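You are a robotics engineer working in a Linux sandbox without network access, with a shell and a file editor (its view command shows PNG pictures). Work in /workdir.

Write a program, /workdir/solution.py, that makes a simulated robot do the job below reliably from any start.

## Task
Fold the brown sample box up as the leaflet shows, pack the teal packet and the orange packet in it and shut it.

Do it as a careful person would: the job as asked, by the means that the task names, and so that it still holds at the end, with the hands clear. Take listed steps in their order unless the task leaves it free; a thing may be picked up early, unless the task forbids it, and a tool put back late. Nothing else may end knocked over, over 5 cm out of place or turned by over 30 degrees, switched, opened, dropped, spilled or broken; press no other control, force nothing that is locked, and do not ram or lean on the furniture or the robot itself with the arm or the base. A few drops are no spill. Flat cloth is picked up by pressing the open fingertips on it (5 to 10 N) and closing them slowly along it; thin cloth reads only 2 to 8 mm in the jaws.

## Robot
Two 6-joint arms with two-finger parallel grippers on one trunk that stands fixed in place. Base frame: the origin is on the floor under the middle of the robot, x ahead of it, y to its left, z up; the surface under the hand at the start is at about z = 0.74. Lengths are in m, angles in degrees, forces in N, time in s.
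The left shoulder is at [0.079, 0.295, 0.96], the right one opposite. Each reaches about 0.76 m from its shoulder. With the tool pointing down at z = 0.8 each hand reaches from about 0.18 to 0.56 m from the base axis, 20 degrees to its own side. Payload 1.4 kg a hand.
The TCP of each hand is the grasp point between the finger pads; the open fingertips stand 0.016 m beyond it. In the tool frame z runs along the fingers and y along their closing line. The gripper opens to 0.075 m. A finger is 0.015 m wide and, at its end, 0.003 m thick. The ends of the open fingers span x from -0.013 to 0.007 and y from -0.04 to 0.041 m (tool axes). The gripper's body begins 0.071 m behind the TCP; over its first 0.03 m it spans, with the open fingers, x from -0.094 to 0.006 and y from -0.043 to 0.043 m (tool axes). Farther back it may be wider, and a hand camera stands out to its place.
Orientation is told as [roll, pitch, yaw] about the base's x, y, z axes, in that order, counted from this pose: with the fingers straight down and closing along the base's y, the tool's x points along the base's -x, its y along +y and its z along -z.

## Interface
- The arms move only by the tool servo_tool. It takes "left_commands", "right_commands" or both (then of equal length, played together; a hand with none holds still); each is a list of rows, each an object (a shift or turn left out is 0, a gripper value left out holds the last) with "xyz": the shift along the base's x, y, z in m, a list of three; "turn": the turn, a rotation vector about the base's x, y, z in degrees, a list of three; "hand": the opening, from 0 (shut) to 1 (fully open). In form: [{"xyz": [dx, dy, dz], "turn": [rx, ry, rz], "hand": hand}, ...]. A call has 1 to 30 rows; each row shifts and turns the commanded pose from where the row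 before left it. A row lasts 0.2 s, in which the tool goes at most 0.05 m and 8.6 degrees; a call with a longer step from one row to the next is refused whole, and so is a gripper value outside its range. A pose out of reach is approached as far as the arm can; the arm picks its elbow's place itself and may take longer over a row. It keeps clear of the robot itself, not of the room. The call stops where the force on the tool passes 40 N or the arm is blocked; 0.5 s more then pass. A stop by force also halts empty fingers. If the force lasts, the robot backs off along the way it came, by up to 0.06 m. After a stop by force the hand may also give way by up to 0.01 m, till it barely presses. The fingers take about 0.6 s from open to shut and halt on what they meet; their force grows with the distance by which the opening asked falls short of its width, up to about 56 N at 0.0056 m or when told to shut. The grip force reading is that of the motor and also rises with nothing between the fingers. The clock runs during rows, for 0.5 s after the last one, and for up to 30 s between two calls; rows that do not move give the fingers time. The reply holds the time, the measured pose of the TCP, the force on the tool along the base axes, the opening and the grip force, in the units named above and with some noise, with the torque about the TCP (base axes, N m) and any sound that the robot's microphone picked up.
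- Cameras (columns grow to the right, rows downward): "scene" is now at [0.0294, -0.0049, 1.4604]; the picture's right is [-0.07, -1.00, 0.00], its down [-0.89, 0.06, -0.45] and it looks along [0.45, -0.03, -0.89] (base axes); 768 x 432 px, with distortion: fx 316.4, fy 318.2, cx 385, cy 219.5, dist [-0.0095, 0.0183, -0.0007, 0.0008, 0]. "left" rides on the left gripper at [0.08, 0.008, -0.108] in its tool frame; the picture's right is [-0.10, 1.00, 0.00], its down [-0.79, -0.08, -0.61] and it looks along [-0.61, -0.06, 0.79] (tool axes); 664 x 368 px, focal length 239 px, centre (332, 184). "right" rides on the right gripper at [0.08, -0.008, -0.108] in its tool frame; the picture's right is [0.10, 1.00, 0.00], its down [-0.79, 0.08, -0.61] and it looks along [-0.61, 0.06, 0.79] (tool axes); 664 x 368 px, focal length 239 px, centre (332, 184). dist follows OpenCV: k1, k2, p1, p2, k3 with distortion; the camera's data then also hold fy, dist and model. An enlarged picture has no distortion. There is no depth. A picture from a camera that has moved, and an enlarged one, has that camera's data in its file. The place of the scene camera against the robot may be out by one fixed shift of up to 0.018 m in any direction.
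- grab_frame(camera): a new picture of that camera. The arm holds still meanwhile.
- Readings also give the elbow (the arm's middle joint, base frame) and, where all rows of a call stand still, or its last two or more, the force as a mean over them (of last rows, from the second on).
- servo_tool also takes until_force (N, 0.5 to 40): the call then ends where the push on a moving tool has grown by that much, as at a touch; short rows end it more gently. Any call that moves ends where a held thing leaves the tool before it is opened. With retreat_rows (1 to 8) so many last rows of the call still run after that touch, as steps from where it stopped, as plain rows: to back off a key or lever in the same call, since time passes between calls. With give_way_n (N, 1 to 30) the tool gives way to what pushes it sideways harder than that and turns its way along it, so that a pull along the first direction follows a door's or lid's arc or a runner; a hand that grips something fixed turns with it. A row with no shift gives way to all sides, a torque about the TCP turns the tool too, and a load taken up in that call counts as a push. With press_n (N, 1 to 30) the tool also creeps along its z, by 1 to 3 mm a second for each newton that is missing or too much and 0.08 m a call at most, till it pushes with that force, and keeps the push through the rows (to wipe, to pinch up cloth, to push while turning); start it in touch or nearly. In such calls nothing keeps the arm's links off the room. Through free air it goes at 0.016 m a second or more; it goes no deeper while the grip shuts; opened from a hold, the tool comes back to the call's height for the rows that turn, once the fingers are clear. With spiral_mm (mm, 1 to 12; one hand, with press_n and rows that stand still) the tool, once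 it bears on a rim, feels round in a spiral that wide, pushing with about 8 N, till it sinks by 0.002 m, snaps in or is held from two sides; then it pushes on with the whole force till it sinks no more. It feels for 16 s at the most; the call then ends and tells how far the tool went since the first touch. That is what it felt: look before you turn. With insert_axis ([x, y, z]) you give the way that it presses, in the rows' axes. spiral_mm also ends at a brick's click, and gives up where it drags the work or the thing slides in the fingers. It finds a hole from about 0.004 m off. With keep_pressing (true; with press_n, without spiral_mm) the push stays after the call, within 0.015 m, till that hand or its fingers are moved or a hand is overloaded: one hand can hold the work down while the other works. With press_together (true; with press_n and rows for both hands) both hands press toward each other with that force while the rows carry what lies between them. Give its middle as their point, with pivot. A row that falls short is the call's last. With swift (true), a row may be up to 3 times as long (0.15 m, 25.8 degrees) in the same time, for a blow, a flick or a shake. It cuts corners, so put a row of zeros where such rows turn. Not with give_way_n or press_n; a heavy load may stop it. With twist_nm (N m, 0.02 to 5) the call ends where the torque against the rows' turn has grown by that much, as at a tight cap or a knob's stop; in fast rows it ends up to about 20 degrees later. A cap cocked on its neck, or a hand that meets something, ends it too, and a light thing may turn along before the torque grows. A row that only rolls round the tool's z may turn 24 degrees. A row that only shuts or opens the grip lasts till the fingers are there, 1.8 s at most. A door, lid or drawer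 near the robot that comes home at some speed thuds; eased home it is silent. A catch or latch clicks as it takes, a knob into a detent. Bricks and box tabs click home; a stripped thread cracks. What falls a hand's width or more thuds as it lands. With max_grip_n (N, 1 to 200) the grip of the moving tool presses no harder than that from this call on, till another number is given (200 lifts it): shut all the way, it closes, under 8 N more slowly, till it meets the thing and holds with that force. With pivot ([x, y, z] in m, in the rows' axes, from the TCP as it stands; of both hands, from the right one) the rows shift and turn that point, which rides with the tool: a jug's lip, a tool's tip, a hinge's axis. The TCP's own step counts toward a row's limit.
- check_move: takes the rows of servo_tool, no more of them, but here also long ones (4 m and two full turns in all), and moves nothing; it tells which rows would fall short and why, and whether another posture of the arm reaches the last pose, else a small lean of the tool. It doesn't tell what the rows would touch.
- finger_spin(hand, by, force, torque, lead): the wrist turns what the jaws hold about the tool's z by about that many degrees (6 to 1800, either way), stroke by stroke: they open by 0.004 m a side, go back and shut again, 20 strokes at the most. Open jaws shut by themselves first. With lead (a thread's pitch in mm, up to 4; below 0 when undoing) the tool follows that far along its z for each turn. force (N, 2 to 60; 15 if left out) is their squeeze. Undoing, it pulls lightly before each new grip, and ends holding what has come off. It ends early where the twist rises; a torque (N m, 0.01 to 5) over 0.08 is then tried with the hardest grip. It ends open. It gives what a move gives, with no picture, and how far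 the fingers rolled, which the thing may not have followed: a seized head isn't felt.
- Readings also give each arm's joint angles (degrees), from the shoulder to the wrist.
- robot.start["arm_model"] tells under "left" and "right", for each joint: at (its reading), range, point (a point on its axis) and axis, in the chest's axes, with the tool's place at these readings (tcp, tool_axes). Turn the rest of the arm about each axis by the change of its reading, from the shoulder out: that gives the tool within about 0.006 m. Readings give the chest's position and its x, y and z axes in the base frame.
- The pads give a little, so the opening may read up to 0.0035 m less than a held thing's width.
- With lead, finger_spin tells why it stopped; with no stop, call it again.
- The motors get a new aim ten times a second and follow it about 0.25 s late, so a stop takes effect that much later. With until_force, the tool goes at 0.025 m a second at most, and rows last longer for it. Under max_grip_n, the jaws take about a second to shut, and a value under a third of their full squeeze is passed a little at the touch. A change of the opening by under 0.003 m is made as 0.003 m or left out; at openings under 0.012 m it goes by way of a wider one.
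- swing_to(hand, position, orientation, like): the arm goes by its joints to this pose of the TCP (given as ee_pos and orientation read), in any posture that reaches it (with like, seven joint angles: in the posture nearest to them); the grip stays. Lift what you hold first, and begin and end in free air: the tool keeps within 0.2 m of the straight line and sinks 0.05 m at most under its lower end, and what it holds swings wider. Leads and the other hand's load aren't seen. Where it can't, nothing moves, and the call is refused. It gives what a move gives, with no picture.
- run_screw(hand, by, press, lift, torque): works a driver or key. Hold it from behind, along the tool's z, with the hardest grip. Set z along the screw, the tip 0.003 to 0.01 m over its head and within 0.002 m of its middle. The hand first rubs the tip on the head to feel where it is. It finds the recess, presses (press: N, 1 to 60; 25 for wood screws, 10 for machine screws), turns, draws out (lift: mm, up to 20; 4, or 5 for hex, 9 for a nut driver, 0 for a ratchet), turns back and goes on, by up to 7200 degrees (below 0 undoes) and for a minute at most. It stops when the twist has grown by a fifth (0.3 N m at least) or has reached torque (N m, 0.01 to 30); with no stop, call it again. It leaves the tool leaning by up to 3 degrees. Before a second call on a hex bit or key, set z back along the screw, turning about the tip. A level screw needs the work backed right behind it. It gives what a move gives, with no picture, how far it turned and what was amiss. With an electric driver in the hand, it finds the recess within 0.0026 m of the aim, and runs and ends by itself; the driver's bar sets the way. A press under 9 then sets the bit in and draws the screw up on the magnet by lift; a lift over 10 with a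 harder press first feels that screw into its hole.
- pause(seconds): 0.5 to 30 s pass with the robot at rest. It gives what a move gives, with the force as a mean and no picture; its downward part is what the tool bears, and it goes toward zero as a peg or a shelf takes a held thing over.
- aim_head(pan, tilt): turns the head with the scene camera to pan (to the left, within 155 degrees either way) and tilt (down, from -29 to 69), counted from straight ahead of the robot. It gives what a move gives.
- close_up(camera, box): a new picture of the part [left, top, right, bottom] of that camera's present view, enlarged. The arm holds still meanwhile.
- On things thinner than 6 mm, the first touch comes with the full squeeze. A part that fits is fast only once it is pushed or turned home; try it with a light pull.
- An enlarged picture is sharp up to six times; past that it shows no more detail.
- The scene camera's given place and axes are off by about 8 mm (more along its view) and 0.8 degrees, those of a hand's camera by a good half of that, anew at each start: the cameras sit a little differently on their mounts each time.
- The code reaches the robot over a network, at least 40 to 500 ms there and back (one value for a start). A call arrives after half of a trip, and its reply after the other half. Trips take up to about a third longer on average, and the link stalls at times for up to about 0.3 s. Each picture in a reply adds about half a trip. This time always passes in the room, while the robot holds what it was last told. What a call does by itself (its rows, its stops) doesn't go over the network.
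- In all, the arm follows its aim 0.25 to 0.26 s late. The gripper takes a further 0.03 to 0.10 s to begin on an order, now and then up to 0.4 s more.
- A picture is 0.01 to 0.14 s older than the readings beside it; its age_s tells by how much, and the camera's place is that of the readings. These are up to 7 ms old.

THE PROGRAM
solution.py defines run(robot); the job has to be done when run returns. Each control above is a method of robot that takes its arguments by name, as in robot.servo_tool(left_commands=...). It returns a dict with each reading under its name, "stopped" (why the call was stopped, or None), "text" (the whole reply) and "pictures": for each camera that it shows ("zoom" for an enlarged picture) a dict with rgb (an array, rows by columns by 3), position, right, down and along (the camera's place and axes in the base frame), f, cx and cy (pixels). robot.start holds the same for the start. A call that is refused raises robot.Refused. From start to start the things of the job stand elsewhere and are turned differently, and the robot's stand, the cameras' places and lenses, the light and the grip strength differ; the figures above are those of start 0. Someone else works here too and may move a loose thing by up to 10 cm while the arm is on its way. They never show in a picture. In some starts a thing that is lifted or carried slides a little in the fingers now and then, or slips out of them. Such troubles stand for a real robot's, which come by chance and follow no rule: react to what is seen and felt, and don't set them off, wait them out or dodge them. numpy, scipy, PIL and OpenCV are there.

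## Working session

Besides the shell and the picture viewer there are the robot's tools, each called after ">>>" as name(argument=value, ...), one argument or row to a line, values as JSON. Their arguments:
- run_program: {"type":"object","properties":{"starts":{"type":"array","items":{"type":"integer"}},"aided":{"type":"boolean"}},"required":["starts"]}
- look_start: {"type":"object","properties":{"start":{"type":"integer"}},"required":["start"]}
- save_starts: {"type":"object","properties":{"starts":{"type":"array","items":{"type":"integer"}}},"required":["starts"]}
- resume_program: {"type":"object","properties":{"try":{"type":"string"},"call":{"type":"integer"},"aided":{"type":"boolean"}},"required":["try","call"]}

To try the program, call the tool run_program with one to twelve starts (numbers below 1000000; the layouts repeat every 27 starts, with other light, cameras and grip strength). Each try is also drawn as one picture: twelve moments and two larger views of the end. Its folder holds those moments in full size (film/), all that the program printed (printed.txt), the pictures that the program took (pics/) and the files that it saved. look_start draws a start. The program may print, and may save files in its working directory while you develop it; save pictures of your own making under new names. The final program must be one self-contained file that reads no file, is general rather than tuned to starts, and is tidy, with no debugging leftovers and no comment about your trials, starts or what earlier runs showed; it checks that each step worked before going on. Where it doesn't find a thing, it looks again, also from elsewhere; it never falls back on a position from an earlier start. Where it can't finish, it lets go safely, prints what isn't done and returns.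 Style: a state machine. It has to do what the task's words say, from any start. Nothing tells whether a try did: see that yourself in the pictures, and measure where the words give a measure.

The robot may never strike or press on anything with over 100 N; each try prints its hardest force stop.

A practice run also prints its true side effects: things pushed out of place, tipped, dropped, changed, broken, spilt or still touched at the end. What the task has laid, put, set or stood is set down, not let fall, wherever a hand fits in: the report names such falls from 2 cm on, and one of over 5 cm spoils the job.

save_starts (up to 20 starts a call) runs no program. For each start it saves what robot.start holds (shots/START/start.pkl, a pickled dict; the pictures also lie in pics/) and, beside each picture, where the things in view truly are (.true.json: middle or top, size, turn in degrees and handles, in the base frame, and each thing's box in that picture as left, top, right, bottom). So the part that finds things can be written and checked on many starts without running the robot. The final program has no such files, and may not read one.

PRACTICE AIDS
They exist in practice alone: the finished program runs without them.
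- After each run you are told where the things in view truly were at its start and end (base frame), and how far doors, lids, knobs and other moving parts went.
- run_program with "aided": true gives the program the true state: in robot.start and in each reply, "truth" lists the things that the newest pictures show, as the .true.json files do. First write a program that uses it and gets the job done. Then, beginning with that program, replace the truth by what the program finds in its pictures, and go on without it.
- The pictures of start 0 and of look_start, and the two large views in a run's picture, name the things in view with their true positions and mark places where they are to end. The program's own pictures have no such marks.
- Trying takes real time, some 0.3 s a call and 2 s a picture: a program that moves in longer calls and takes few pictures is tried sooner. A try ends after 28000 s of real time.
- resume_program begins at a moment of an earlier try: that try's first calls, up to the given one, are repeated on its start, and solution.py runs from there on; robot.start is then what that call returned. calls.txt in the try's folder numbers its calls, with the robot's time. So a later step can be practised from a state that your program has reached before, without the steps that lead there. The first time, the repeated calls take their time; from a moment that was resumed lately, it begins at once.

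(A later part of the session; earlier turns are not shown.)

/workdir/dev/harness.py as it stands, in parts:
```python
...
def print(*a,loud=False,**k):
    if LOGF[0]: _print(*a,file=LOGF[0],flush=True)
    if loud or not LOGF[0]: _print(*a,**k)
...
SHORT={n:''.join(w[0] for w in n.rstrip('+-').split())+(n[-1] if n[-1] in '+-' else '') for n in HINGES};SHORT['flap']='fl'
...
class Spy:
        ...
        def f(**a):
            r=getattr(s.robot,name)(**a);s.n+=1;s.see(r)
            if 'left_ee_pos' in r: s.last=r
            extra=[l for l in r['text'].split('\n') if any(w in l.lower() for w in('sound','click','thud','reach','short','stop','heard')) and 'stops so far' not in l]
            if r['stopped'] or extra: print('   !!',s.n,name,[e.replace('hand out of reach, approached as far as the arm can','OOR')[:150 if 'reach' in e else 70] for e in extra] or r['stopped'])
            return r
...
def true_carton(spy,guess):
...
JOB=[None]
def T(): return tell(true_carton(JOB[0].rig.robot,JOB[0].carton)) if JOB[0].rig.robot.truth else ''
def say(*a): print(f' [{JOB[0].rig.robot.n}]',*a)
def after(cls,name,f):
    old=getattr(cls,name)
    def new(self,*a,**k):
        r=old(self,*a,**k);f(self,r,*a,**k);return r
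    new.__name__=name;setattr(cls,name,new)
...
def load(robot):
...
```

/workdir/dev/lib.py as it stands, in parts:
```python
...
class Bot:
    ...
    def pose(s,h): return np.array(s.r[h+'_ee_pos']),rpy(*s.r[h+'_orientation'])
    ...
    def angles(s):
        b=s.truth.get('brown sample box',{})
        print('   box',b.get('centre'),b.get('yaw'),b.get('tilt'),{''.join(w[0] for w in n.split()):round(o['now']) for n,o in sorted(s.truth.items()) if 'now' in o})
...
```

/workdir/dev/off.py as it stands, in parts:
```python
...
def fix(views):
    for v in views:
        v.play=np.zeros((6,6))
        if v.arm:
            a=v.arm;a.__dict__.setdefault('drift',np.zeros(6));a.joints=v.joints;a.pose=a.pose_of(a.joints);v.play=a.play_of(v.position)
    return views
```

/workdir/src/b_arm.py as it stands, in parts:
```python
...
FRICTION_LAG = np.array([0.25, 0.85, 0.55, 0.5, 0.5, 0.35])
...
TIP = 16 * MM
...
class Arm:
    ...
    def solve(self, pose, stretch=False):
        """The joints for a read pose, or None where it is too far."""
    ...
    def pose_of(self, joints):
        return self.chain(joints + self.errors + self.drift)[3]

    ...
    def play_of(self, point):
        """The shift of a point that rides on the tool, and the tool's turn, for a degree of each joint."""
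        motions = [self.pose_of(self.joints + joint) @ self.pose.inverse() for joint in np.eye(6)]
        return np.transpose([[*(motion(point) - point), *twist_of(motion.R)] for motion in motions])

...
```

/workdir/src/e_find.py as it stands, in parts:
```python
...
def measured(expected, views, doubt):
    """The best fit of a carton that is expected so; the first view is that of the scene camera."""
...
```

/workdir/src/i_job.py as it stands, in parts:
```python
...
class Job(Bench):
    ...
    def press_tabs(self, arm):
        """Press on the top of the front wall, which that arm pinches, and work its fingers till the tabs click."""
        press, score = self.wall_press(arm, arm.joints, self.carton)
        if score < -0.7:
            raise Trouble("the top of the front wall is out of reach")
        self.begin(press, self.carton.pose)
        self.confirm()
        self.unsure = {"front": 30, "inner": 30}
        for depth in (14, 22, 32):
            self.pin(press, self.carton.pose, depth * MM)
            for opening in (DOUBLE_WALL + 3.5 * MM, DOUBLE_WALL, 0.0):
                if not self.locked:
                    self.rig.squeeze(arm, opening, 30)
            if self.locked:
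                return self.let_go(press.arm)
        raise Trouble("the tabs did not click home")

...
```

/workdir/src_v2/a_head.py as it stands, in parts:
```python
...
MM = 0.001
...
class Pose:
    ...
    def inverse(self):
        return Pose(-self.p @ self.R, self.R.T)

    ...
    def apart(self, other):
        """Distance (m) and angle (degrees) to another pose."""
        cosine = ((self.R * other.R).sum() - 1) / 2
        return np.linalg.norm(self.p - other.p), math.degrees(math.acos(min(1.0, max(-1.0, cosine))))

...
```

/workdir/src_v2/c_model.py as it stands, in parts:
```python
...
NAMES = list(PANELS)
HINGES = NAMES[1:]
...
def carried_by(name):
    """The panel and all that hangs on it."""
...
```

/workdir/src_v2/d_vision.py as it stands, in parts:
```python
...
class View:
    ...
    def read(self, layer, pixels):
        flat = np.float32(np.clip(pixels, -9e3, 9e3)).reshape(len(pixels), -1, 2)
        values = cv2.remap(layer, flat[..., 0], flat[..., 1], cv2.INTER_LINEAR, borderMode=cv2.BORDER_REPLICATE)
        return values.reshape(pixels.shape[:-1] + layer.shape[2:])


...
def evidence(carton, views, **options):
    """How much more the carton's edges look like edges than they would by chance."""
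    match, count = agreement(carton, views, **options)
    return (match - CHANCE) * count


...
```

```bash
cd /workdir; awk '/TROUBLE \[458/{f=1} f{print; n++} n>30{exit}' runs/076_start25/log.txt | grep -v "hist" | cut -c1-170; sed -n 60,232p src/b_arm.py
```

```text
TROUBLE [458] lock_front: the tabs did not click home ['press_tabs']
     l err [-0.2 -0.4  0.4] [-0.2 -0.  -0. ] w 0.0087 F [0.2, -0.9, 2.6]
     r err [ 2.4  2.2 25.6] [ 2.5 -0.6  0.4] w 0.0 F [-6.0, -1.5, 5.4]
lock_front: the tabs did not click home
=== 458 t=825 real=1130 recover (388,-26) yaw 176.7 be+=86 be-=92
 [472] look m=0.49/732 moved 0,0 err 1.7 11.4 1.0 f=95/90 t=43/74 i=45/105 l[-1,,4,-2] r[,1,-1,,1]
=== 472 t=851 real=1160 lock_front (382,-34) yaw 174.3 be+=86 be-=91
 [472] carry to [ 0.38  -0.003] 150
 [472] pinch right side+ (23, 0, 0, -1)
 [477] look m=0.61/221 moved 2,0 err 1.7 9.3 0.9 be+=90/86 t=82/74 i=98/105 r[0,1,0]
 [491] look m=0.61/228 moved 3,0 err 1.9 10.0 1.1 be+=90/86 t=82/74 i=98/105 r[0,0,0]
 [497] look m=0.48/461 moved 0,0 err 1.8 9.6 1.1 be+=90/86 t=82/74 i=98/105 l[-1,,3,-1] r[-2,,1,,2]
 [509] insist [-2. -1.  1.] lead 8 (380,-17) yaw 148.5 tilt 1 be+=86 be-=91
 [511] insist [-2.  1.  0.] lead 0 (380,-17) yaw 148.6 be+=86 be-=91
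 [513] insist [-3. -3.  3.] lead 0 (380,-17) yaw 148.6 be+=86 be-=91
 [515] insist [-3. -3.  3.] lead 0 (380,-17) yaw 148.6 be+=86 be-=91
 [518] squeezed 0.0095 0.0099 4.3 [90.3, 74.2, 106.0]
 [521] squeezed 0.0 0.009 29.1 [90.5, 74.1, 106.1]
 [526] look m=0.53/404 moved 2,0 err 1.8 10.1 1.1 be+=90/86 t=82/74 i=98/107 l[,3,-1,,3] r[,0,-1,,0]
 [531] squeezed 0.013 0.0129 0.0 [89.7, 73.3, 105.5]
 [533] squeezed 0.0095 0.0099 1.4 [89.7, 75.4, 104.5]
 [535] squeezed 0.0 0.0087 27.5 [90.1, 75.6, 104.7]
 [540] squeezed 0.013 0.0129 0.1 [89.6, 75.5, 103.4]
 [542] squeezed 0.0095 0.0099 2.3 [89.7, 75.7, 104.0]
 [544] squeezed 0.0 0.0087 36.2 [90.1, 76.1, 104.3]
 [551] squeezed 0.013 0.0126 0.1 [89.6, 76.0, 102.9]
 [553] squeezed 0.0095 0.0096 2.0 [89.7, 76.2, 103.9]
 [555] squeezed 0.0 0.0087 28.7 [90.0, 76.4, 104.0]
TROUBLE [555] lock_front: the tabs did not click home ['press_tabs']
     l err [-0.5  0.6 -1.1] [0.1 0.2 0.1] w 0.0087 F [-1.9, 1.9, 2.3]
     r err [ 1.1  3.9 25.3] [ 3.2 -0.2  1. ] w 0.0 F [-5.6, -2.9, 7.6]

def spare(joints):
    """Degrees left to the nearest joint limit, or millimetres to a stretch at which forces read far too high."""
    if joints is None:
        return -99.0
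    return min((joints - LOWEST).min(), (HIGHEST - joints).min(), 64.5 * math.radians(joints[2] - LOWEST[2]) ** 2 - 3.5)


def bounded(joints):
    """These joints brought inside their limits, with the arm drawn in if it is stretched."""
    return np.clip(joints + max(0.0, (LOWEST + INSIDE - joints)[2]) * DRAWING_IN, LOWEST + INSIDE, HIGHEST - INSIDE)


def rows_between(start, end):
    shift, spin = end.p - start.p, np.degrees(twist_of(end.R @ start.R.T))
    count = 1 + int(max(np.linalg.norm(shift) / 0.048, np.linalg.norm(spin) / 8.4))
    return [{"xyz": (shift / count).tolist(), "turn": (spin / count).tolist()} for _ in range(count)]


class Arm:
    """One arm: its kinematics, the errors found in its readings, and what it was last told.

    Joints (degrees) are azimuth, shoulder, elbow, wrist pitch, wrist side and roll, as they read.
    Poses are true ones unless they are called read.
    """

    def __init__(self, name, reply):
        self.name = name
        self.side = 1 if name == "left" else -1
        self.foot = np.array([0.06, 0.3 * self.side, 0.96])
        self.errors, self.drift = np.zeros(6), np.zeros(6)
        self.mount = Pose()
        self.edges = np.array([-FRICTION_LAG, FRICTION_LAG])
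        self.take(reply)
        self.opening = min(self.width, WIDE)
        self.holds = False
        self.mishaps = []
        self.forget_aim()

    def take(self, reply):
        turned = Rotation.from_euler("xyz", reply[self.name + "_orientation"], degrees=True).as_matrix()
        self.read = Pose(reply[self.name + "_ee_pos"], turned @ np.diag([-1.0, 1.0, -1.0]))
        self.joints = self.solve(self.read, stretch=True)
        self.pose = self.pose_of(self.joints)
        self.width = reply[self.name + "_gripper_width"]

    def forget_aim(self):
        self.aim, self.wanted, self.way = self.read, self.joints, np.zeros(6)

    @property
    def goal(self):
        return self.pose_of(self.wanted)

    def chain(self, joints):
        """Elbow, end of the forearm, wrist centre and tool pose."""
        azimuth, shoulder, elbow, pitch, side, roll = np.radians(joints)
        ahead = np.array([math.cos(azimuth), math.sin(azimuth), 0.0])
        left = np.array([-ahead[1], ahead[0], 0.0])

        def rising(angle):
            return ahead * math.cos(angle) + UP * math.sin(angle)

        slope = math.pi / 2 - shoulder - elbow - pitch
        first = self.foot + 0.02 * ahead + UPPER_ARM * rising(math.pi / 2 - shoulder)
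        second = first + FOREARM * rising(math.radians(ELBOW_SET) - shoulder - elbow)
        centre = second + WRIST * rising(slope)
        z = rising(slope) * math.cos(side) + left * math.sin(side)
        x, y = rising(slope - math.pi / 2), left * math.cos(side) - rising(slope) * math.sin(side)
        R = np.array([x * math.cos(roll) + y * math.sin(roll), y * math.cos(roll) - x * math.sin(roll), z]).T
        return first, second, centre, Pose(centre - R @ WRIST_IN_TOOL, R)

    def solve(self, pose, stretch=False):
        """The joints for a read pose, or None where it is too far."""
        w = pose(WRIST_IN_TOOL) - self.foot
        azimuth = math.atan2(w[1], w[0])
        ahead = np.array([math.cos(azimuth), math.sin(azimuth), 0.0])
        x, y, z = pose.R.T
        side = math.asin(min(1.0, max(-1.0, z[1] * ahead[0] - z[0] * ahead[1])))
        slope = math.atan2(z[2], z @ ahead)
        slope -= 2 * math.pi * (slope > math.pi / 2)
        out, high = w @ ahead - 0.02 - WRIST * math.cos(slope), w[2] - WRIST * math.sin(slope)
        span = math.hypot(out, high)
        cosine = (UPPER_ARM ** 2 + span ** 2 - FOREARM ** 2) / (2 * UPPER_ARM * span)
        if cosine > 1 and not stretch:
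            return None
        upper = math.atan2(high, out) + math.acos(min(1.0, cosine))
        fore = math.atan2(high - UPPER_ARM * math.sin(upper), out - UPPER_ARM * math.cos(upper))
        plain = ahead * math.sin(slope) - UP * math.cos(slope)
        set_off = math.radians(ELBOW_SET - 90)
        return np.degrees([azimuth, math.pi / 2 - upper, set_off + upper - fore, fore - set_off - slope, side,
                           math.atan2(-y @ plain, x @ plain)])

    def pose_of(self, joints):
        return self.chain(joints + self.errors + self.drift)[3]

    def joints_for(self, pose, stretch=False):
        joints = self.solve(pose, stretch)
        return None if joints is None else joints - self.errors - self.drift

    def trust(self, joints):
        """A rating that is low near the postures in which this arm has just had trouble."""
        return min((0.3 + np.abs(joints - posture).max() / 30 for posture in self.mishaps), default=2.0)

    def drifted(self, drift):
        """Note by how much the joints are off, in this posture, beyond their usual errors."""
        self.drift = drift
        self.pose = self.pose_of(self.joints)

    def play_of(self, point):
        """The shift of a point that rides on the tool, and the tool's turn, for a degree of each joint."""
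        motions = [self.pose_of(self.joints + joint) @ self.pose.inverse() for joint in np.eye(6)]
        return np.transpose([[*(motion(point) - point), *twist_of(motion.R)] for motion in motions])

    def path_through(self, poses, tolerance=0.015):
        """The joints along straight lines through the poses, or as near to them as the arm gets."""
        poses = [self.goal, *poses]
        poses = [pose for a, b in zip(poses, poses[1:]) for pose in a.line_to(b)]
        path = [bounded(self.joints_for(pose, stretch=True)) for pose in poses]
        if any(self.pose_of(joints).apart(pose)[0] > tolerance for joints, pose in zip(path, poses)):
            raise Trouble(f"the {self.name} arm cannot reach that far")
        return path

    def links(self, joints):
        """Points along the middle of the arm, from above the elbow to the motor that stands out from the wrist."""
        elbow, end, centre, _ = self.chain(joints + self.errors + self.drift)
        square = turn(toward(joints[0] + 90), -90)
        knee = elbow + (end - elbow) * 0.14 + square @ (end - elbow) * 0.17
        motor = centre + square @ (centre - end)
        return np.vstack([np.linspace(self.foot, elbow, 6)[3:], np.linspace(knee, end, 6),
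                          np.linspace(end, centre, 3)[1:], np.linspace(centre, motor, 3)[1:]])

    def bodies(self, joints, opening):
        """The hand and forearm, each convex piece as a set of points."""
        fingers = [(solid.skin + [0, opening / 2, 0]) * [1, s, 1] for solid in FINGER for s in (1, -1)]
        pose, balls = self.pose_of(joints), self.links(joints)[:, None] + LINK_RADII[:, None, None] * BALL
        return [pose(piece) for piece in fingers + [solid.skin for solid in BODY]] + list(np.hstack([balls[1:], balls[:-1]]))

    def rows_to(self, joints):
        """The rows (mostly one) that bring the arm to these joints, led ahead by what friction holds back."""
        self.way = np.clip(self.way + (joints - self.wanted) / 0.15, -1, 1)
        self.wanted = joints
        lead = self.edges.mean(0) + self.way * (self.edges[1] - self.edges[0]) / 2
        before, self.aim = self.aim, self.chain(np.clip(joints + lead, LOWEST, HIGHEST))[3]
        return rows_between(before, self.aim)

    def aim_before(self, rest):
        """Where the arm aims while these of its rows are still to be run."""
        aim = self.aim
        for row in rest[::-1]:
            aim = Pose(aim.p - row["xyz"], twist(-np.radians(row["turn"])) @ aim.R)
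        return aim

    def rows_back(self, rest):
        """After a stop: the rows to where the rest of the rows begin, and that rest."""
        return rows_between(self.read, self.aim_before(rest)) + rest

    def fall_short(self, rest, distance, angle):
        """Note that the row before this rest has fallen short by so much, and so will the rest."""
        aim = self.aim_before(rest)
        spin = capped(twist_of(self.read.R @ aim.R.T), math.radians(angle))
        self.aim = Pose(self.aim.p + capped(self.read.p - aim.p, distance), twist(spin) @ self.aim.R)

    def learn_lag(self):
        """In free air: note how far each joint stopped short, and turn those that went too far."""
        lag = self.solve(self.aim, stretch=True) - self.joints
        if np.abs(lag).max() > GREATEST_LAG:
            lag = lag * GREATEST_LAG / np.abs(lag).max() / 2
            self.aim = self.chain(self.joints + lag)[3]
        for edge, sign in zip(self.edges, (-1, 1)):
            sliding = self.way * sign > 0.9
            edge[sliding] = np.clip(lag, sign * FRICTION_LAG - 1.2, sign * FRICTION_LAG + 1.2)[sliding]
        short = self.wanted - self.joints
        self.way = np.where(np.abs(short) > 0.07, np.sign(short), 0.8 * self.way)
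```

```bash
cd /workdir; sed -n 1,58p src/b_arm.py; cat dev/build.py; sed -n 150,200p dev/harness.py; cat dev/x.py | head -30
```

```text
# ---------------------------------------------------------------- the arms

UPPER_ARM, FOREARM, WRIST, ELBOW_SET = 0.264, 0.25225, 0.074, 103.755
WRIST_IN_TOOL = np.array([-0.044, 0.0, -0.16625])
LOWEST = np.array([-120, -88, 14, -88, -88, -118.0])
HIGHEST = np.array([120, 118, 175, 88, 88, 118.0])
INSIDE = np.array([0.5, 0.5, 11, 0.5, 0.5, 0.5])
DRAWING_IN = np.array([0, -0.49, 1, -0.51, 0, 0])
FRICTION_LAG = np.array([0.25, 0.85, 0.55, 0.5, 0.5, 0.35])
GREATEST_LAG = 2.8
LINK_RADII = np.array([42, 46, 60, 72, 56, 46, 42, 42, 50, 44, 36, 40, 40]) * MM
BALL = np.array([unit(v) for v in itertools.product((-1, 0, 1), repeat=3) if any(v)])
TIP = 16 * MM
WIDE = 75 * MM


class Solid:
    """A convex piece of the hand, from rectangles (z, x from, x to, y from, y to) in mm along the tool."""

    def __init__(self, *sections):
        self.corners = np.array([[x, y, z] for z, x0, x1, y0, y1 in sections
                                 for x in (x0, x1) for y in (y0, y1)]) * MM
        self.planes = np.unique(ConvexHull(self.corners).equations.round(6), axis=0)
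        self.skin = np.unique(np.vstack([steps(a, b, 12 * MM) for a, b in itertools.combinations(self.corners, 2)
                                         if (np.abs(np.array([a, b]) @ self.planes[:, :3].T + self.planes[:, 3])
                                             < 1e-5).all(0).sum() > 1]).round(4), axis=0)

    def gap(self, points):
        return (self.planes[:, :3] @ points.T + self.planes[:, 3:]).max(0).min(initial=1.0)


FINGER = [Solid((16, -5, 7, 0, 3), (-19, -38, 7, 0, 15.7)), Solid((-19, -38, 7, 0, 15.7), (-71, -94, 7, 0, 35))]
BODY = [Solid((-71, -94, 6, -43, 43), (-101, -94, 6, -43, 43)),
        Solid((-101, -94, -12, -31, 31), (-118, -94, -12, -31, 31)),
        Solid((-118, -75, -13, -31, 31), (-200, -75, -13, -31, 31)),
        Solid((-90, 62, 100, -24, 24), (-130, 62, 100, -24, 24)),
        Solid((-105, -13, 70, -16, 16), (-130, -13, 70, -16, 16))]
FINGER_SKIN, BODY_SKIN = (np.vstack([solid.skin for solid in solids]) for solids in (FINGER, BODY))


def hand_skin(pose, opening):
    finger = FINGER_SKIN + [0, opening / 2, 0]
    return pose(np.vstack([finger, finger * [1, -1, 1], BODY_SKIN]))


def hand_gaps(pose, opening, points):
    """How far the points keep from the fingers and from the rest of the hand."""
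    local = (points - pose.p) @ pose.R
    local = local[(np.abs(local - [0, 0, -0.09]) < [0.14, 0.11, 0.15]).all(1)]
    beside = np.column_stack([local[:, 0], np.abs(local[:, 1]) - opening / 2, local[:, 2]])
    return min(solid.gap(beside) for solid in FINGER), min(solid.gap(local) for solid in BODY)


def tips_at(point, R):
    """The tool pose that has the middle of the fingertips at the point."""
    return Pose(point, R).back(TIP)
#!/usr/bin/env python3
"""build.py [final] [truth] [ck=FILE] [goto=STATE] [stop=STATE] [x=EXTRA.py]"""
import sys,glob,base64,zlib
a=dict((x.split('=')+[True])[:2] for x in sys.argv[1:])
s=''.join(open(f).read() for f in sorted(glob.glob('/workdir/src/*.py')))
if 'final' not in a:
    r=[]
    for c in a['ck'].split(',') if 'ck' in a else []:
        d,n=c.split('/');d=glob.glob(f'/workdir/runs/{d}*')[0];f=glob.glob(f'{d}/ck_{int(n):04d}*')[-1]
        t=[float(l.split()[1]) for l in open(d+'/calls.txt') if l.split()[0]==n][0];print(f,t)
        r.append((t,base64.b64encode(zlib.compress(open(f,'rb').read())).decode()))
    s+=f"\nMAXT={a.get('maxt',3)}\nRESUME={r!r}\nGOTO={a.get('goto')!r}\nSTOP={a.get('stop')!r}\n"+open('/workdir/dev/harness.py').read()
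    if 'x' in a: s+='\n'+open(a['x']).read()
compile(s,'solution.py','exec');open('/workdir/solution.py','w').write(s)
    o=t[c+' packet'];k=true_carton(job.rig.robot,job.carton)
    return f"{c} at {(k.pose.inverse()(o['centre'])/MM).round()} yaw {wrap(2*(o['yaw']-k.yaw))/2:.0f} tilt {o['tilt']}"
after(Job,'lift',lambda s,r,c,arm,g:say('lifted',arm.name,arm.width,s.rig.robot.last[arm.name+'_grip_force']))
after(Job,'set_down',lambda s,r,c,put:say('set down',local(s,c),'seen',s.packed.get(c),'grip',[i for i,R in enumerate(PACKET_GRIPS) if R is put.R]))
def tr(rig,r,arm,*a,**k):
    if JOB[0].carton.angles['inner']>100:
        c=true_carton(rig.robot,JOB[0].carton);f=lambda p:(c.pose.inverse()(p([0,0,TIP]))/MM).round()
        say(arm.name,f(arm.pose),f(arm.goal),[round(c.angles[n]) for n in ('front','top','inner')],np.round(np.array(rig.robot.last[arm.name+'_contact_force'])@c.pose.R),round(c.tilt),arm.width,rig.robot.last[arm.name+'_grip_force'])
after(Rig,'follow',tr);after(Rig,'grip',tr)
```

```bash
cd /workdir; cat > dev/x.py <<'E'
DATA=[]
def rec(rig,r,*a,**k):
    last=rig.robot.last
    for arm in rig.arms: DATA.append((rig.robot.n,arm.name,arm.solve(arm.aim,True),arm.joints.copy(),last[arm.name+'_contact_force'],last[arm.name+'_ft_torque']))
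    pickle.dump(DATA,open('data.pkl','wb'))
after(Rig,'play',rec)
def tr(rig,r,paths,*a,**k):
    job=JOB[0]
    if job.unsure.get('inner'):
      for arm in paths:
        c=true_carton(rig.robot,job.carton);f=lambda p:(job.carton.pose.inverse()(p([0,0,TIP]))/MM).round()
        say(arm.name[0],f(arm.pose),f(arm.goal),[round(c.angles[n]) for n in ('side+','front','top','inner')],np.round(np.array(rig.robot.last[arm.name+'_contact_force'])@c.pose.R),round(c.tilt))
after(Rig,'drive',tr)
E
sed -i 's/for depth in (14, 22, 32):/for depth in (14, 24, 36, 48):/' src/i_job.py
python3 dev/build.py maxt=0 ck=076_start22/383 stop=raise_back x=dev/x.py
```

```text
/workdir/runs/076_start22/ck_0383_lock_front.pkl 849.8
```

>>> resume_program(
  try="076_start22",
  call=383,
  aided=true,
)

```text
start 22: the program ran to its end; ended at 1023 s after 92 calls; force stops 0; side effects: none; picture: runs/077_start22/film.png
truly, at the start (base frame, m): brown sample box middle [0.385, -0.028, 0.741], turned -98.0 degrees; teal packet middle [0.303, 0.211, 0.749], turned 120.0 degrees; brown sample box inside top [0.386, -0.028, 0.743], turned -98.0 degrees; orange packet middle [0.445, 0.185, 0.749], turned 98.0 degrees; blue shorts middle [0.494, 0.58, 0.773], its own corners (two of the hem, then the upper outer ends) [[0.449, 0.591, 0.741], [0.457, 0.462, 0.741], [0.562, 0.462, 0.746], [0.587, 0.611, 0.742]], the middle of its top edge [0.514, 0.505, 0.741], 18% lying open; spool of white cord middle [0.45, 0.31, 0.763], turned 180.0 degrees; brown sample box right side middle [0.372, -0.123, 0.741], turned to -0.0 degrees (shut 90.0, open 0.0); brown sample box right back ear middle [0.457, -0.134, 0.741], turned to 0.0 degrees (shut 90.0, open 0.0); brown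 sample box right front ear middle [0.286, -0.111, 0.741], turned to -0.0 degrees (shut 90.0, open 0.0); brown sample box right lid wing middle [0.541, -0.134, 0.741], turned to 0.0 degrees (shut 90.0, open 0.0)
truly, at the end (base frame, m): brown sample box middle [0.461, -0.064, 0.742], turned -134.0 degrees; teal packet middle [0.303, 0.211, 0.749], turned 120.0 degrees; brown sample box inside top [0.462, -0.065, 0.743], turned -134.0 degrees; orange packet middle [0.445, 0.185, 0.749], turned 98.0 degrees; brown sample box wall top middle [0.419, -0.023, 0.79], turned to 80.4 degrees (shut 90.0, open 0.0); brown sample box inner wall middle [0.422, -0.026, 0.767], turned to 98.6 degrees (shut 90.0, open 0.0); brown sample box front wall middle [0.417, -0.021, 0.766], turned to 89.5 degrees (shut 90.0, open 0.0); brown sample box left side middle [0.511, -0.012, 0.766], turned to 88.8 degrees (shut 90.0, open 0.0); brown sample box right side middle [0.41, -0.115, 0.766], turned to 88.8 degrees (shut 90.0, open 0.0); brown sample box left back ear middle [0.535, -0.074, 0.766], turned to 85.8 degrees (shut 90.0, open 0.0); brown sample box right back ear middle [0.471, -0.137, 0.766], turned to 88.7 degrees (shut 90.0, open 0.0); brown sample box back wall middle [0.522, -0.124, 0.742], turned to -0.0 degrees (shut 90.0, open 0.0); brown sample box lid middle [0.58, -0.18, 0.742], turned to -0.0 degrees (shut 90.0, open 0.0); brown sample box left lid wing middle [0.641, -0.122, 0.742], turned to 0.1 degrees (shut 90.0, open 0.0); brown sample box right lid wing middle [0.522, -0.243, 0.742], turned to 1.3 degrees (shut 90.0, open 0.0); brown sample box lid flap middle [0.634, -0.233, 0.742], turned to 0.3 degrees (shut 90.0, open 0.0)
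truly, parts that move: brown sample box right side turns from 90 (shut) to 0 (open) degrees: -0 at the start, -0 to 142.1 on the way, 88.8 at the end; brown sample box right back ear turns from 90 (shut) to 0 (open) degrees: 0 at the start, -12 to 148.7 on the way, 88.7 at the end; brown sample box right front ear turns from 90 (shut) to 0 (open) degrees: -0 at the start, -11.7 to 150.8 on the way, 89.6 at the end; brown sample box right lid wing turns from 90 (shut) to 0 (open) degrees: 0 at the start, 0 to 1.4 on the way, 1.3 at the end; brown sample box front wall turns from 90 (shut) to 0 (open) degrees: -0 at the start, -0 to 91 on the way, 89.5 at the end; brown sample box wall top turns from 90 (shut) to 0 (open) degrees: -0 at the start, -0 to 97.7 on the way, 80.4 at the end; brown sample box inner wall turns from 90 (shut) to 0 (open) degrees: 0 at the start, 0 to 110.8 on the way, 98.6 at the end; brown sample box left front ear turns from 90 (shut) to 0 (open) degrees: -0 at the start, -9.7 to 156.3 on the way, 89.6 at the end
TRUE [89.5, 80.4, 98.6, -0.0, -0.0, 0.3] [[-84.0, -307.0, 7.0], [-164.0, -187.0, 8.0]]
END 475 real=1116 lock_front | (465,-63) yaw -134.2 be+=90 be-=90 gape 180.0
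```

```bash
cd /workdir; cut -c1-150 runs/077_start22/log.txt | grep -v hist; python3 - <<'E'
exec(open('/workdir/dev/off.py').read())
D=pickle.load(open('runs/077_start22/data.pkl','rb'))
for name,arm in(('left',L),('right',Rt)):
    X=[];Y=[]
    for n,nm,aim,q,F,Tq in D:
        if nm!=name: continue
        arm.joints=q;arm.pose=arm.pose_of(q);J=arm.play_of(arm.pose.p)*180/np.pi
        X.append(aim-q);Y.append(-J.T@np.r_[F,Tq])
    X,Y=np.array(X),np.array(Y)
    for j in range(6):
        k,c=np.polyfit(X[:,j],Y[:,j],1);print(name,j,f'k={k:.3f} Nm/deg = {k*57.3:.1f} Nm/rad c={c:.2f} resid {np.std(Y[:,j]-k*X[:,j]-c):.3f} range {X[:,j].min():.1f} {X[:,j].max():.1f}')
E
```

```text
 [383] carry to [ 0.46  -0.059] -135
 [383] pinch right side+ (23, 0, 0, 1)
 [389] look m=0.47/403 moved 0,0 err 3.2 1.2 0.2 be+=93/89 s-=89/84 fe-=96/92 r[-1,,1,-2]
 [400] look m=0.42/405 moved 4,0 err 3.1 1.6 0.1 s+=89/85 be+=93/89 s-=89/84 fe-=96/92 r[,2,-1,-1]
 [406] look m=0.37/505 moved 0,0 err 3.5 1.8 -0.0 s+=89/85 be+=93/89 s-=89/84 fe-=96/92 l[,3,-3,-2] r[0,1,0]
 [414] l [   0. -182.   70.] [  -0. -181.   70.] [85, 49, 1, 0] [-0.  1.  2.] 0
 [415] l [   0. -181.   31.] [  -0. -180.   30.] [85, 49, 1, 0] [-1.  1.  2.] 0
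 [416] l [   0. -183.   28.] [  -0. -179.   29.] [85, 49, 1, 0] [ 1. -5.  1.] 0
 [417] l [  -2. -161.   53.] [  -1. -163.   51.] [85, 49, 1, 0] [ 1. -7. -1.] 0
 [418] l [   2. -172.   47.] [   1. -171.   47.] [85, 49, 1, 0] [-4.  8. -2.] 0
 [419] l [  -1. -163.   53.] [  -1. -165.   50.] [85, 49, 1, 0] [ 1. -5. -0.] 0
 [420] l [  -0. -169.   48.] [  -0. -170.   47.] [85, 49, 1, 0] [-3.  8. -2.] 0
 [421] l [  -1. -150.   65.] [  -0. -150.   64.] [85, 52, 1, 0] [ 2. -8.  1.] 0
 [422] l [   0. -129.   78.] [   1. -128.   76.] [85, 64, 1, 1] [  2. -10.   1.] 0
 [423] l [   0. -104.   84.] [   1. -103.   79.] [85, 79, 3, 2] [ 2. -9.  1.] 0
 [424] l [  0. -82.  84.] [  0. -79.  81.] [85, 90, 4, 3] [  2. -14.  -0.] 0
 [425] l [  0. -75.  84.] [  0. -66.  78.] [85, 91, 8, 6] [  1. -10.   1.] 0
 [426] l [  0. -71.  83.] [  0. -60.  76.] [85, 91, 11, 9] [  2. -13.   1.] 0
 [427] l [  0. -63.  79.] [ -0. -50.  68.] [85, 91, 23, 12] [  1. -13.   2.] 0
 [428] l [  0. -51.  67.] [ -0. -42.  57.] [85, 91, 50, 12] [-1.  2.  3.] 0
 [429] l [  0. -47.  56.] [ -0. -43.  49.] [85, 91, 67, 16] [-3. 10.  4.] 0
 [430] l [  0. -47.  56.] [ -1. -45.  43.] [85, 91, 67, 14] [-3.  8.  4.] 0
 [431] l [  0. -47.  53.] [ -1. -48.  35.] [85, 91, 68, 18] [-3.  9.  5.] 0
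 [432] l [ -0. -47.  47.] [ -1. -51.  20.] [87, 91, 72, 25] [-2.  7.  7.] 0
 [433] l [ -0. -45.  36.] [ -1. -55.  10.] [89, 91, 88, 28] [-2.  7.  3.] 0
 [434] l [ -1. -44.  28.] [ -1. -59.  15.] [90, 90, 97, 28] [-2.  9.  1.] 0
 [435] l [ -0. -49.  33.] [  0. -64.  26.] [90, 88, 96, 25] [-0.  5. -1.] 0
 [436] l [  0. -49.  31.] [  1. -64.  21.] [90, 88, 97, 26] [-2.  5.  4.] 0
 [436] insist [0. 0. 4.] lead 15 (461,-62) yaw -135.4 s+=90 fe+=90 be+=89 s-=90 fe-=91 be-=86 f=88 t=97 i=26
 [438] l [  0. -44.  33.] [ -0. -47.  22.] [90, 88, 97, 28] [  2. -10.   3.] 0
 [439] l [  0. -44.  30.] [  0. -47.  10.] [90, 89, 98, 30] [-2.  4.  7.] 0
 [440] l [  1. -43.  24.] [  0. -47.  -0.] [90, 89, 98, 38] [-1. -1.  7.] 0
 [440] insist [1. 3. 2.] lead 22 (461,-62) yaw -135.4 s+=90 fe+=90 be+=89 s-=90 fe-=90 be-=86 f=89 t=98 i=38
 [442] l [  1. -48.  19.] [ -0. -49.  14.] [90, 90, 98, 56] [-0. -0.  1.] 0
 [442] insist [1. 1. 5.] lead 0 (461,-62) yaw -135.4 s+=90 fe+=90 be+=89 s-=90 fe-=90 be-=86 f=90 t=98 i=56
 [443] l [  2. -47.  19.] [  0. -49.  14.] [90, 90, 97, 56] [-3.  6. -0.] 0
 [446] squeezed 0.0095 0.0101 6.6 [89.8, 70.6, 107.1]
 [447] l [  2. -53.  17.] [  0. -49.   6.] [88, 90, 70, 108] [-1.  0.  6.] 0
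 [449] squeezed 0.0 0.0088 31.2 [90.5, 69.4, 110.6]
 [450] r [41. 93. 39.] [41. 95. 42.] [88, 90, 69, 111] [ 1. -1. -5.] 0
 [452] r [ 58. -59.  61.] [ 55. -58.  63.] [88, 90, 69, 111] [0. 1. 5.] 0
 [455] look m=0.55/292 moved 3,1 err 3.4 0.2 0.4 be-=90/86 t=82/69 i=98/111 l[0,3,4] r[0,1,0]
 [456] r [ 56. -58.  66.] [ 55. -58.  63.] [88, 90, 69, 111] [-1. -0. -5.] 0
 [458] r [ 44. -57.  51.] [ 55. -58.  37.] [88, 90, 69, 111] [ 1. -1.  4.] 0
 [460] squeezed 0.013 0.0127 0.0 [89.8, 69.8, 108.5]
 [462] squeezed 0.0095 0.0097 0.9 [89.8, 74.1, 106.0]
 [464] squeezed 0.0 0.0088 29.3 [90.5, 73.9, 106.3]
 [465] r [ 57. -59.  60.] [ 55. -58.  63.] [89, 90, 74, 106] [ 1.  0. -6.] 0
 [467] r [ 36. -57.  50.] [ 55. -58.  27.] [89, 90, 74, 106] [ 4. -0.  8.] 0
   !! 468 servo_tool ['heard: click, click']
 [469] squeezed 0.013 0.0128 0.1 [89.5, 80.4, 98.6]
 [470] r [ 68. -57.  82.] [ 69. -57.  80.] [89, 90, 80, 99] [-6.  0. -6.] 0
 [472] l [-25. -57.  60.] [-27. -61.  64.] [89, 90, 80, 99] [ 0. -0. -3.] 0
 [475] look m=0.53/389 moved 0,0 err 3.7 0.7 0.3 be-=90/86 l[,0,-5,-5] r[0,1,0]
=== 475 t=1021 real=1116 raise_back (461,-64) yaw -134.5 be+=89 be-=86
TRUE [89.5, 80.4, 98.6, -0.0, -0.0, 0.3] [[-84.0, -307.0, 7.0], [-164.0, -187.0, 8.0]]
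END 475 real=1116 lock_front | (465,-63) yaw -134.2 be+=90 be-=90 gape 180.0
left 0 k=0.144 Nm/deg = 8.2 Nm/rad c=-0.15 resid 0.421 range -0.6 0.2
left 1 k=0.365 Nm/deg = 20.9 Nm/rad c=0.47 resid 1.266 range -2.2 2.7
left 2 k=1.941 Nm/deg = 111.2 Nm/rad c=-0.17 resid 1.276 range -1.3 2.2
left 3 k=0.169 Nm/deg = 9.7 Nm/rad c=0.05 resid 1.387 range -3.7 2.4
left 4 k=0.107 Nm/deg = 6.2 Nm/rad c=-0.02 resid 0.101 range -0.5 0.7
left 5 k=-0.021 Nm/deg = -1.2 Nm/rad c=0.01 resid 0.229 range -0.6 0.3
right 0 k=0.407 Nm/deg = 23.3 Nm/rad c=-0.00 resid 0.248 range -0.3 0.3
right 1 k=1.232 Nm/deg = 70.6 Nm/rad c=-0.20 resid 0.674 range -1.2 3.5
right 2 k=1.941 Nm/deg = 111.2 Nm/rad c=-0.08 resid 0.698 range -1.0 0.9
right 3 k=0.243 Nm/deg = 13.9 Nm/rad c=-0.14 resid 0.570 range -3.5 3.7
right 4 k=0.154 Nm/deg = 8.8 Nm/rad c=-0.03 resid 0.125 range -0.5 0.5
right 5 k=0.055 Nm/deg = 3.1 Nm/rad c=0.04 resid 0.094 range -1.1 0.2
```

```bash
cd /workdir; python3 - <<'E'
exec(open('/workdir/dev/off.py').read())
D=pickle.load(open('runs/077_start22/data.pkl','rb'))
for n,nm,aim,q,F,Tq in D:
    if (nm=='right' and n in(412,413,430,458,460,467,469)) or (nm=='left' and n in(426,432,433,440)):
        arm=L if nm=='left' else Rt
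        arm.joints=q;arm.pose=arm.pose_of(q);J=arm.play_of(arm.pose([0,0,TIP]))*180/np.pi;J0=arm.play_of(arm.pose.p)*180/np.pi
        dq=aim-q;dq2=dq-np.sign(dq)*np.minimum(abs(dq),FRICTION_LAG)
        tau=-J0.T@np.r_[F,Tq]
        print(n,nm,'dq',dq.round(1),'tau',tau.round(2),'k',(tau/np.radians(dq)).round(0),'F',F)
        for K in([80,80,80,10,10,10],[80,80,80,20,10,10]):
            t=np.array(K)*np.radians(dq2);f,res=np.linalg.lstsq(J[:3].T,t,rcond=None)[:2];print('    ',f.round(1),np.sqrt(res).round(2),'lever',J[2].round(2))
E
grep -rn -i "stiff\|kp" dev/*.py | head
```

```text
412 right dq [-0.1  3.4  0.8 -3.4 -0.4 -0.5] tau [-0.11  3.76  1.24 -0.95 -0.06  0.03] k [102.  64.  94.  16.  10.  -3.] F [-1.9, -0.4, 9.5]
     [ 2.1  0.8 -8.4] [0.87] lever [ 0.   -0.44 -0.19  0.05  0.02 -0.  ]
     [ 3.1  1.1 -9.2] [0.59] lever [ 0.   -0.44 -0.19  0.05  0.02 -0.  ]
413 right dq [-0.1  3.4  0.8 -3.4 -0.4 -0.5] tau [-0.12  4.19  1.49 -0.9  -0.1   0.01] k [110.  71. 112.  15.  17.  -1.] F [-1.8, -0.3, 10.3]
     [ 2.1  0.8 -8.4] [0.87] lever [ 0.   -0.44 -0.19  0.05  0.02 -0.  ]
     [ 3.1  1.1 -9.2] [0.59] lever [ 0.   -0.44 -0.19  0.05  0.02 -0.  ]
426 left dq [-0.5  0.8  0.1 -3.4 -0.4 -0. ] tau [ 0.21 -0.96 -3.   -2.98 -0.17  0.48] k [  -23.   -70. -1265.    50.    25.  -693.] F [-10.1, 8.0, 1.1]
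     [ 0.5 -1.4 -0.7] [0.33] lever [ 0.   -0.44 -0.22  0.03 -0.05 -0.  ]
     [ 1.5 -2.2 -1.3] [0.6] lever [ 0.   -0.44 -0.22  0.03 -0.05 -0.  ]
430 right dq [-0.   3.4  0.7 -3.3 -0.4 -0.5] tau [-0.2   4.51  1.72 -0.82 -0.17 -0.02] k [386.  76. 134.  14.  22.   2.] F [-1.5, 0.0, 10.8]
     [ 2.1  0.8 -8.4] [0.9] lever [ 0.   -0.44 -0.19  0.05  0.02 -0.  ]
     [ 3.2  1.2 -9.3] [0.63] lever [ 0.   -0.44 -0.19  0.05  0.02 -0.  ]
432 left dq [-0.2  1.3  2.  -3.1  0.1  0.3] tau [-0.68  4.4   3.56  1.48  0.15 -0.22] k [223. 192. 100. -28. 101. -43.] F [6.0, -3.4, 7.2]
     [-1.4  1.1 -1.9] [1.53] lever [ 0.   -0.47 -0.23  0.02 -0.05  0.  ]
     [-0.6  0.4 -2.5] [1.78] lever [ 0.   -0.47 -0.23  0.02 -0.05  0.  ]
433 left dq [-0.1  1.1  1.8 -1.8  0.2 -0. ] tau [-0.5   2.66  2.71  1.5   0.04 -0.2 ] k [201. 135.  87. -47.  14. 791.] F [5.8, -3.7, 3.4]
     [-1.5  1.2 -1. ] [1.22] lever [-0.   -0.47 -0.23  0.01 -0.05  0.  ]
     [-1.1  0.9 -1.4] [1.36] lever [-0.   -0.47 -0.23  0.01 -0.05  0.  ]
440 left dq [-0.4  2.7  1.4 -2.8  0.5 -0.5] tau [-0.56  3.03  1.24 -0.44  0.06  0.07] k [76. 64. 51.  9.  8. -8.] F [0.0, 1.6, 7.0]
     [ 0.3 -1.1 -5.9] [0.24] lever [ 0.   -0.47 -0.23  0.02 -0.05  0.  ]
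     [ 1.  -1.8 -6.5] [0.41] lever [ 0.   -0.47 -0.23  0.02 -0.05  0.  ]
458 right dq [ 0.   1.4  0.1  2.5  0.  -0.2] tau [-0.1   1.41  0.66  0.63  0.07  0.02] k [-215.   57.  295.   14.  119.   -7.] F [-1.3, -0.4, 3.9]
     [ 1.6  1.1 -3. ] [0.15] lever [ 0.   -0.39 -0.27 -0.19 -0.02 -0.03]
     [ 1.5  1.  -3.1] [0.46] lever [ 0.   -0.39 -0.27 -0.19 -0.02 -0.03]
467 right dq [-0.2  1.9  0.5  3.6  0.5 -0.1] tau [0.16 2.43 0.57 0.89 0.27 0.14] k [ -42.   73.   71.   14.   34. -130.] F [-2.8, -2.6, 7.7]
     [ 2.9  2.  -5.3] [0.19] lever [-0.   -0.4  -0.27 -0.19 -0.02 -0.03]
     [ 2.7  1.9 -5.6] [0.61] lever [-0.   -0.4  -0.27 -0.19 -0.02 -0.03]
dev/off.py:1:"""offline: whole program + harness, with checkpoints"""
```

```bash
cd /workdir; cat > dev/t2.py <<'E'
exec(open('/workdir/dev/off.py').read())
import re
old=scanned
def new(carton, views, name, doubt):
    names = set(NAMES) - set(carried_by("top") if name == "front" and "inner" in doubt else [])
    def bent(angle):
        return carton.bent(dict.fromkeys(["top", name] if name == "inner" else [name], angle))
    def rate(angle):
        shown = evidence(bent(angle), views, names=names, slack=2.5)
        return shown - min(0.7 * ((angle - carton.angles[name]) / doubt[name]) ** 2, 3.0)
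    return bent(max(range(-8, 117, 3), key=rate))
part=int(sys.argv[1])
fs=sorted(glob.glob('/workdir/runs/07[46]_start*/obs_*'))[part::2]
out=[]
for f in fs:
    views,exp,a,k,t,fresh=pickle.load(open(f,'rb'));fix(views);doubt=a[0]
    cs=[n for n in HINGES if doubt.get(n,0)>4]
    if not cs or exp.tilt>5 or t.pose.apart(exp.pose)[1]>15: continue
    row=[]
    for scanned in (old,new):
        t0=time.time();fit=measured(exp,views,doubt);row.append(([round(fit.carton.angles[n]-t.angles[n]) for n in cs],round(time.time()-t0,1)))
    print(f[-24:-13],f[-8:-4],[SHORT[n] for n in cs],[round(t.angles[n]) for n in cs],row,flush=True)
E
(timeout 3000 python3 dev/t2.py 0 > /tmp/t2_0.txt 2>&1 &) ; (timeout 3000 python3 dev/t2.py 1 > /tmp/t2_1.txt 2>&1 &) ; sleep 240; wc -l /tmp/t2_*.txt; tail -3 /tmp/t2_0.txt
```

```text
  122 /tmp/t2_0.txt
  131 /tmp/t2_1.txt
  253 total
076_start19 0195 ['s-'] [85] [([0], 0.5), ([0], 0.7)]
076_start19 0219 ['be+'] [90] [([4], 0.5), ([4], 0.7)]
076_start19 0259 ['fe-'] [92] [([3], 0.4), ([3], 0.5)]
```

```bash
cd /workdir; for s in 18 21 69; do echo "#### $s"; awk '/^=== .* shut/{f=1} f{print}' runs/076_start$s/log.txt | grep -v "hist" | sed -E 's/ (w\+|w-)=[0-9\/]+//g' | cut -c1-170; done
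```

```text
#### 18
=== 876 t=1556 real=2094 shut (380,-120) yaw -165.0 b=38 l=37 fl=51
 [882] look m=0.60/493 moved 0,0 err 6.4 -15.6 -2.2 l[,1,-1,,1] r[,4,-2,,1]
 [899] look m=0.55/295 moved 19,3 err 7.3 -15.3 -1.9 b=89/87 l=54/55 l[1,0,1] r[-3,-3,-2]
 [907] insist [ 3. -2. -7.] lead 20 (371,-81) yaw -167.5 b=83 l=56 fl=124
 [925] look m=0.15/394 moved 14,3 err 17.9 -67.0 5.7 b=91/56 l=89/42 fl=90/51 l[-1,-1,,3] r[-1,,3,,1]
TROUBLE [925] shut: the carton does not look as it should ['look']
     l err [-7.3  5.  -6.9] [ 1.7  0.9 -0.2] w 0.0 F [2.5, -2.3, -2.4]
     r err [-1.6 -0.4 -0.5] [ 0.1  0.2 -0.1] w 0.0701 F [5.4, 1.0, -1.6]
shut: the carton does not look as it should
=== 925 t=1624 real=2207 recover (361,-37) yaw -173.1 b=56 l=42 fl=51
 [935] look m=0.54/565 moved 0,0 err 9.5 -15.3 -2.2 b=50/49 l=39/39 fl=51/51 l[3,1,0] r[,0,-3,,2]
=== 935 t=1649 real=2244 shut (361,-37) yaw -173.0 b=49 l=39 fl=51
 [940] look m=0.65/484 moved 0,0 err 9.4 -15.6 -2.1 l[,1,-1,,3] r[,2,-4,,0]
 [959] look m=0.55/320 moved 13,1 err 10.7 -15.0 -1.9 b=90/88 l=57/57 l[,0,-1,,0] r[-2,-1,-1]
 [966] insist [ 8. -2. -7.] lead 20 (358,-9) yaw -166.6 b=83 l=60 fl=118
 [981] look m=0.57/424 moved 41,7 err 12.0 -15.2 -1.9 l=54/51 l[-1,-3,,3] r[,2,-3,,1]
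=== 981 t=1714 real=2345 shut (348,17) yaw -165.0 b=61 l=51 fl=58
 [987] look m=0.43/519 moved 0,0 err 12.3 -15.4 -1.9 b=56/51 l=52/46 l[,3,-1,,2] r[,0,,0,-2]
 [1004] look m=0.54/392 moved 15,1 err 12.6 -15.1 -1.7 b=83/81 l=60/61 l[,1,-1,,1] r[-2,-5,,3]
 [1011] insist [ 3.  0. -4.] lead 20 (340,39) yaw -162.1 b=84 l=64 fl=123
 [1024] look m=0.61/451 moved 10,1 err 13.3 -14.9 -2.1 l=90/89 l[,1,-3,,2] r[-1,,2,-3]
=== 1024 t=1773 real=2439 press_home (341,40) yaw -162.6 b=87 l=89 fl=90
 [1029] look m=0.60/214 moved 0,0 err 13.5 -15.3 -2.3 l[,5,-4,,2]
 [1037] look m=0.62/202 moved 0,0 err 13.4 -15.3 -2.1 l=90/92 l[,0,,1,-1]
=== 1037 t=1792 real=2458 finish (341,40) yaw -162.5 b=87 l=92 fl=87
 [1040] held 3 (341,40) yaw -162.6 b=87 l=92 fl=87
 [1043] look m=0.68/456 moved 0,0 err 13.1 -15.2 -2.2 l=89/92 l[,4,-2,,1] r[,1,-3,-1]
=== 1045 t=1816 real=2476 end (341,40) yaw -163.0 b=87 l=92 fl=87
TRUE [89.5, 80.9, 98.1, 87.4, 92.2, 87.4] [[40.0, -7.0, 10.0], [-20.0, -5.0, 10.0]]
END 1045 real=2476 survey calibrate first_sidex2 second_side square_sidex2 turn_earx4 raise_front lock_front raise_back raise_wingx2 square_wing lay_flat square_wing lay_
#### 21
=== 935 t=1652 real=2224 shut (381,-22) yaw -30.0 b=37 l=37 fl=52
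 [941] look m=0.58/554 moved 1,0 err 2.0 0.6 0.2 l[5,1,3] r[,3,-2,,0]
 [959] look m=0.54/338 moved 18,5 err 2.2 1.2 0.5 b=91/89 l=55/56 l[-5,,2,-3] r[1,1,0]
 [966] insist [-2.  1. -5.] lead 20 (367,-55) yaw -21.8 b=85 l=54 fl=122
   ?? settle left left 5.5mm 1.1deg [-0.  -0.4  0.  -0.5 -0.8 -0.3] elbow 97.0
 [988] look m=0.51/515 moved 44,7 err 2.4 0.1 0.2 b=55/62 l=61/50 fl=56/66 l[4,6,3] r[1,0,2]
=== 988 t=1717 real=2338 shut (356,-77) yaw -19.2 b=62 l=50 fl=66
 [994] look m=0.46/569 moved 0,0 err 2.7 0.5 0.4 l=58/44 fl=56/66 l[,1,-1,,1] r[,4,-1,,0]
 [1017] look m=0.54/402 moved 22,1 err 1.6 -0.3 0.3 b=81/81 l=62/61 fl=56/66 l[0,2,1] r[-1,-3,,3]
 [1026] insist [-1. -1. -3.] lead 16 (339,-110) yaw -21.1 b=83 l=64 fl=126
 [1042] look m=0.63/402 moved 17,1 err 2.1 0.2 0.3 l=85/85 l[1,1,0] r[3,1,0]
=== 1042 t=1782 real=2445 press_home (338,-112) yaw -21.1 b=87 l=85 fl=92
 [1047] look m=0.64/218 moved 0,0 err 2.6 0.3 0.3 r[3,1,1]
 [1055] look m=0.66/212 moved 0,0 err 2.7 0.3 0.3 l=89/92 r[,1,,1,-1]
=== 1055 t=1802 real=2466 finish (338,-112) yaw -21.0 b=87 l=92 fl=87
 [1058] held 3 (338,-112) yaw -21.0 b=87 l=92 fl=87
 [1061] look m=0.68/472 moved 0,0 err 2.7 0.3 0.3 l=89/92 l[2,3,1] r[2,0,2]
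=== 1063 t=1831 real=2492 end (338,-112) yaw -21.0 b=87 l=92 fl=87
TRUE [89.5, 80.6, 98.5, 87.4, 92.2, 87.4] [[27.0, 6.0, 10.0], [-33.0, 9.0, 10.0]]
END 1063 real=2492 survey calibrate first_sidex2 second_side square_sidex2 turn_earx2 recover turn_earx3 raise_front lock_front raise_back raise_wingx2 square_wing lay_fl
#### 69
=== 894 t=1769 real=2341 shut (387,-160) yaw -151.5 b=38 l=38 fl=52
 [900] look m=0.46/541 moved 0,0 err -8.8 2.6 0.0 l[,2,,2,-3] r[,3,-1,,2]
 [919] look m=0.51/307 moved 11,2 err -9.4 2.5 0.4 b=92/90 l=57/57 l[,3,-1,,1] r[-1,,1,-2]
 [926] insist [-1.  4. -6.] lead 20 (376,-142) yaw -159.6 b=85 l=58 fl=117
 [945] look m=0.31/467 moved 27,8 err -2.4 -15.8 0.2 b=84/60 l=27/50 fl=90/50 l[-3,,3,,1] r[,0,-5,,1]
=== 945 t=1850 real=2465 shut (364,-109) yaw -161.5 b=60 l=50 fl=50
 [950] look m=0.31/473 moved 18,0 err -8.2 1.7 0.3 b=83/51 l=28/45 fl=90/50 l[,2,,1,-1] r[-14,,,5,-10]
 [975] look m=0.38/364 moved 10,2 err -8.9 2.3 0.4 b=80/79 l=98/59 fl=90/60 l[,4,-1,-1] r[4,0,3]
   ?? settle right left 2.4mm 0.2deg [-0.2 -0.4 -0.1  0.3  0.1 -0.1] elbow 136.0
 [989] insist [ 2.  1. -8.] lead 20 (346,-99) yaw -163.3 b=83 l=66 fl=109
 [1000] look m=0.59/332 moved 15,4 err -8.3 1.4 0.3 l=87/87 l[-1,,0,-2] r[-4,,1,-3]
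=== 1000 t=1927 real=2583 press_home (346,-102) yaw -163.8 b=87 l=87 fl=91
 [1005] look m=0.55/231 moved 0,0 err -8.4 1.2 0.2 b=91/87 l[,3,-1,-4] r[-1,,1,-1]
 [1015] look m=0.57/226 moved 0,0 err -8.4 1.2 0.2 l=89/92 l[,0,,1,-1]
=== 1015 t=1950 real=2604 finish (346,-102) yaw -163.8 b=87 l=92 fl=87
 [1018] held 3 (346,-102) yaw -163.8 b=87 l=92 fl=87
 [1021] look m=0.61/477 moved 0,0 err -8.4 1.1 0.1 l=87/92 l[,0,,1,-1] r[,3,-1,,1]
=== 1023 t=1977 real=2626 end (346,-102) yaw -163.8 b=87 l=92 fl=87
TRUE [89.4, 83.7, 95.4, 87.4, 92.3, 87.3] [[21.0, 9.0, 10.0], [-36.0, 14.0, 10.0]]
END 1023 real=2626 survey calibrate first_sidex3 second_side square_sidex2 turn_earx2 recover turn_earx3 raise_front lock_front raise_back raise_wingx2 square_wing lay_fl
```

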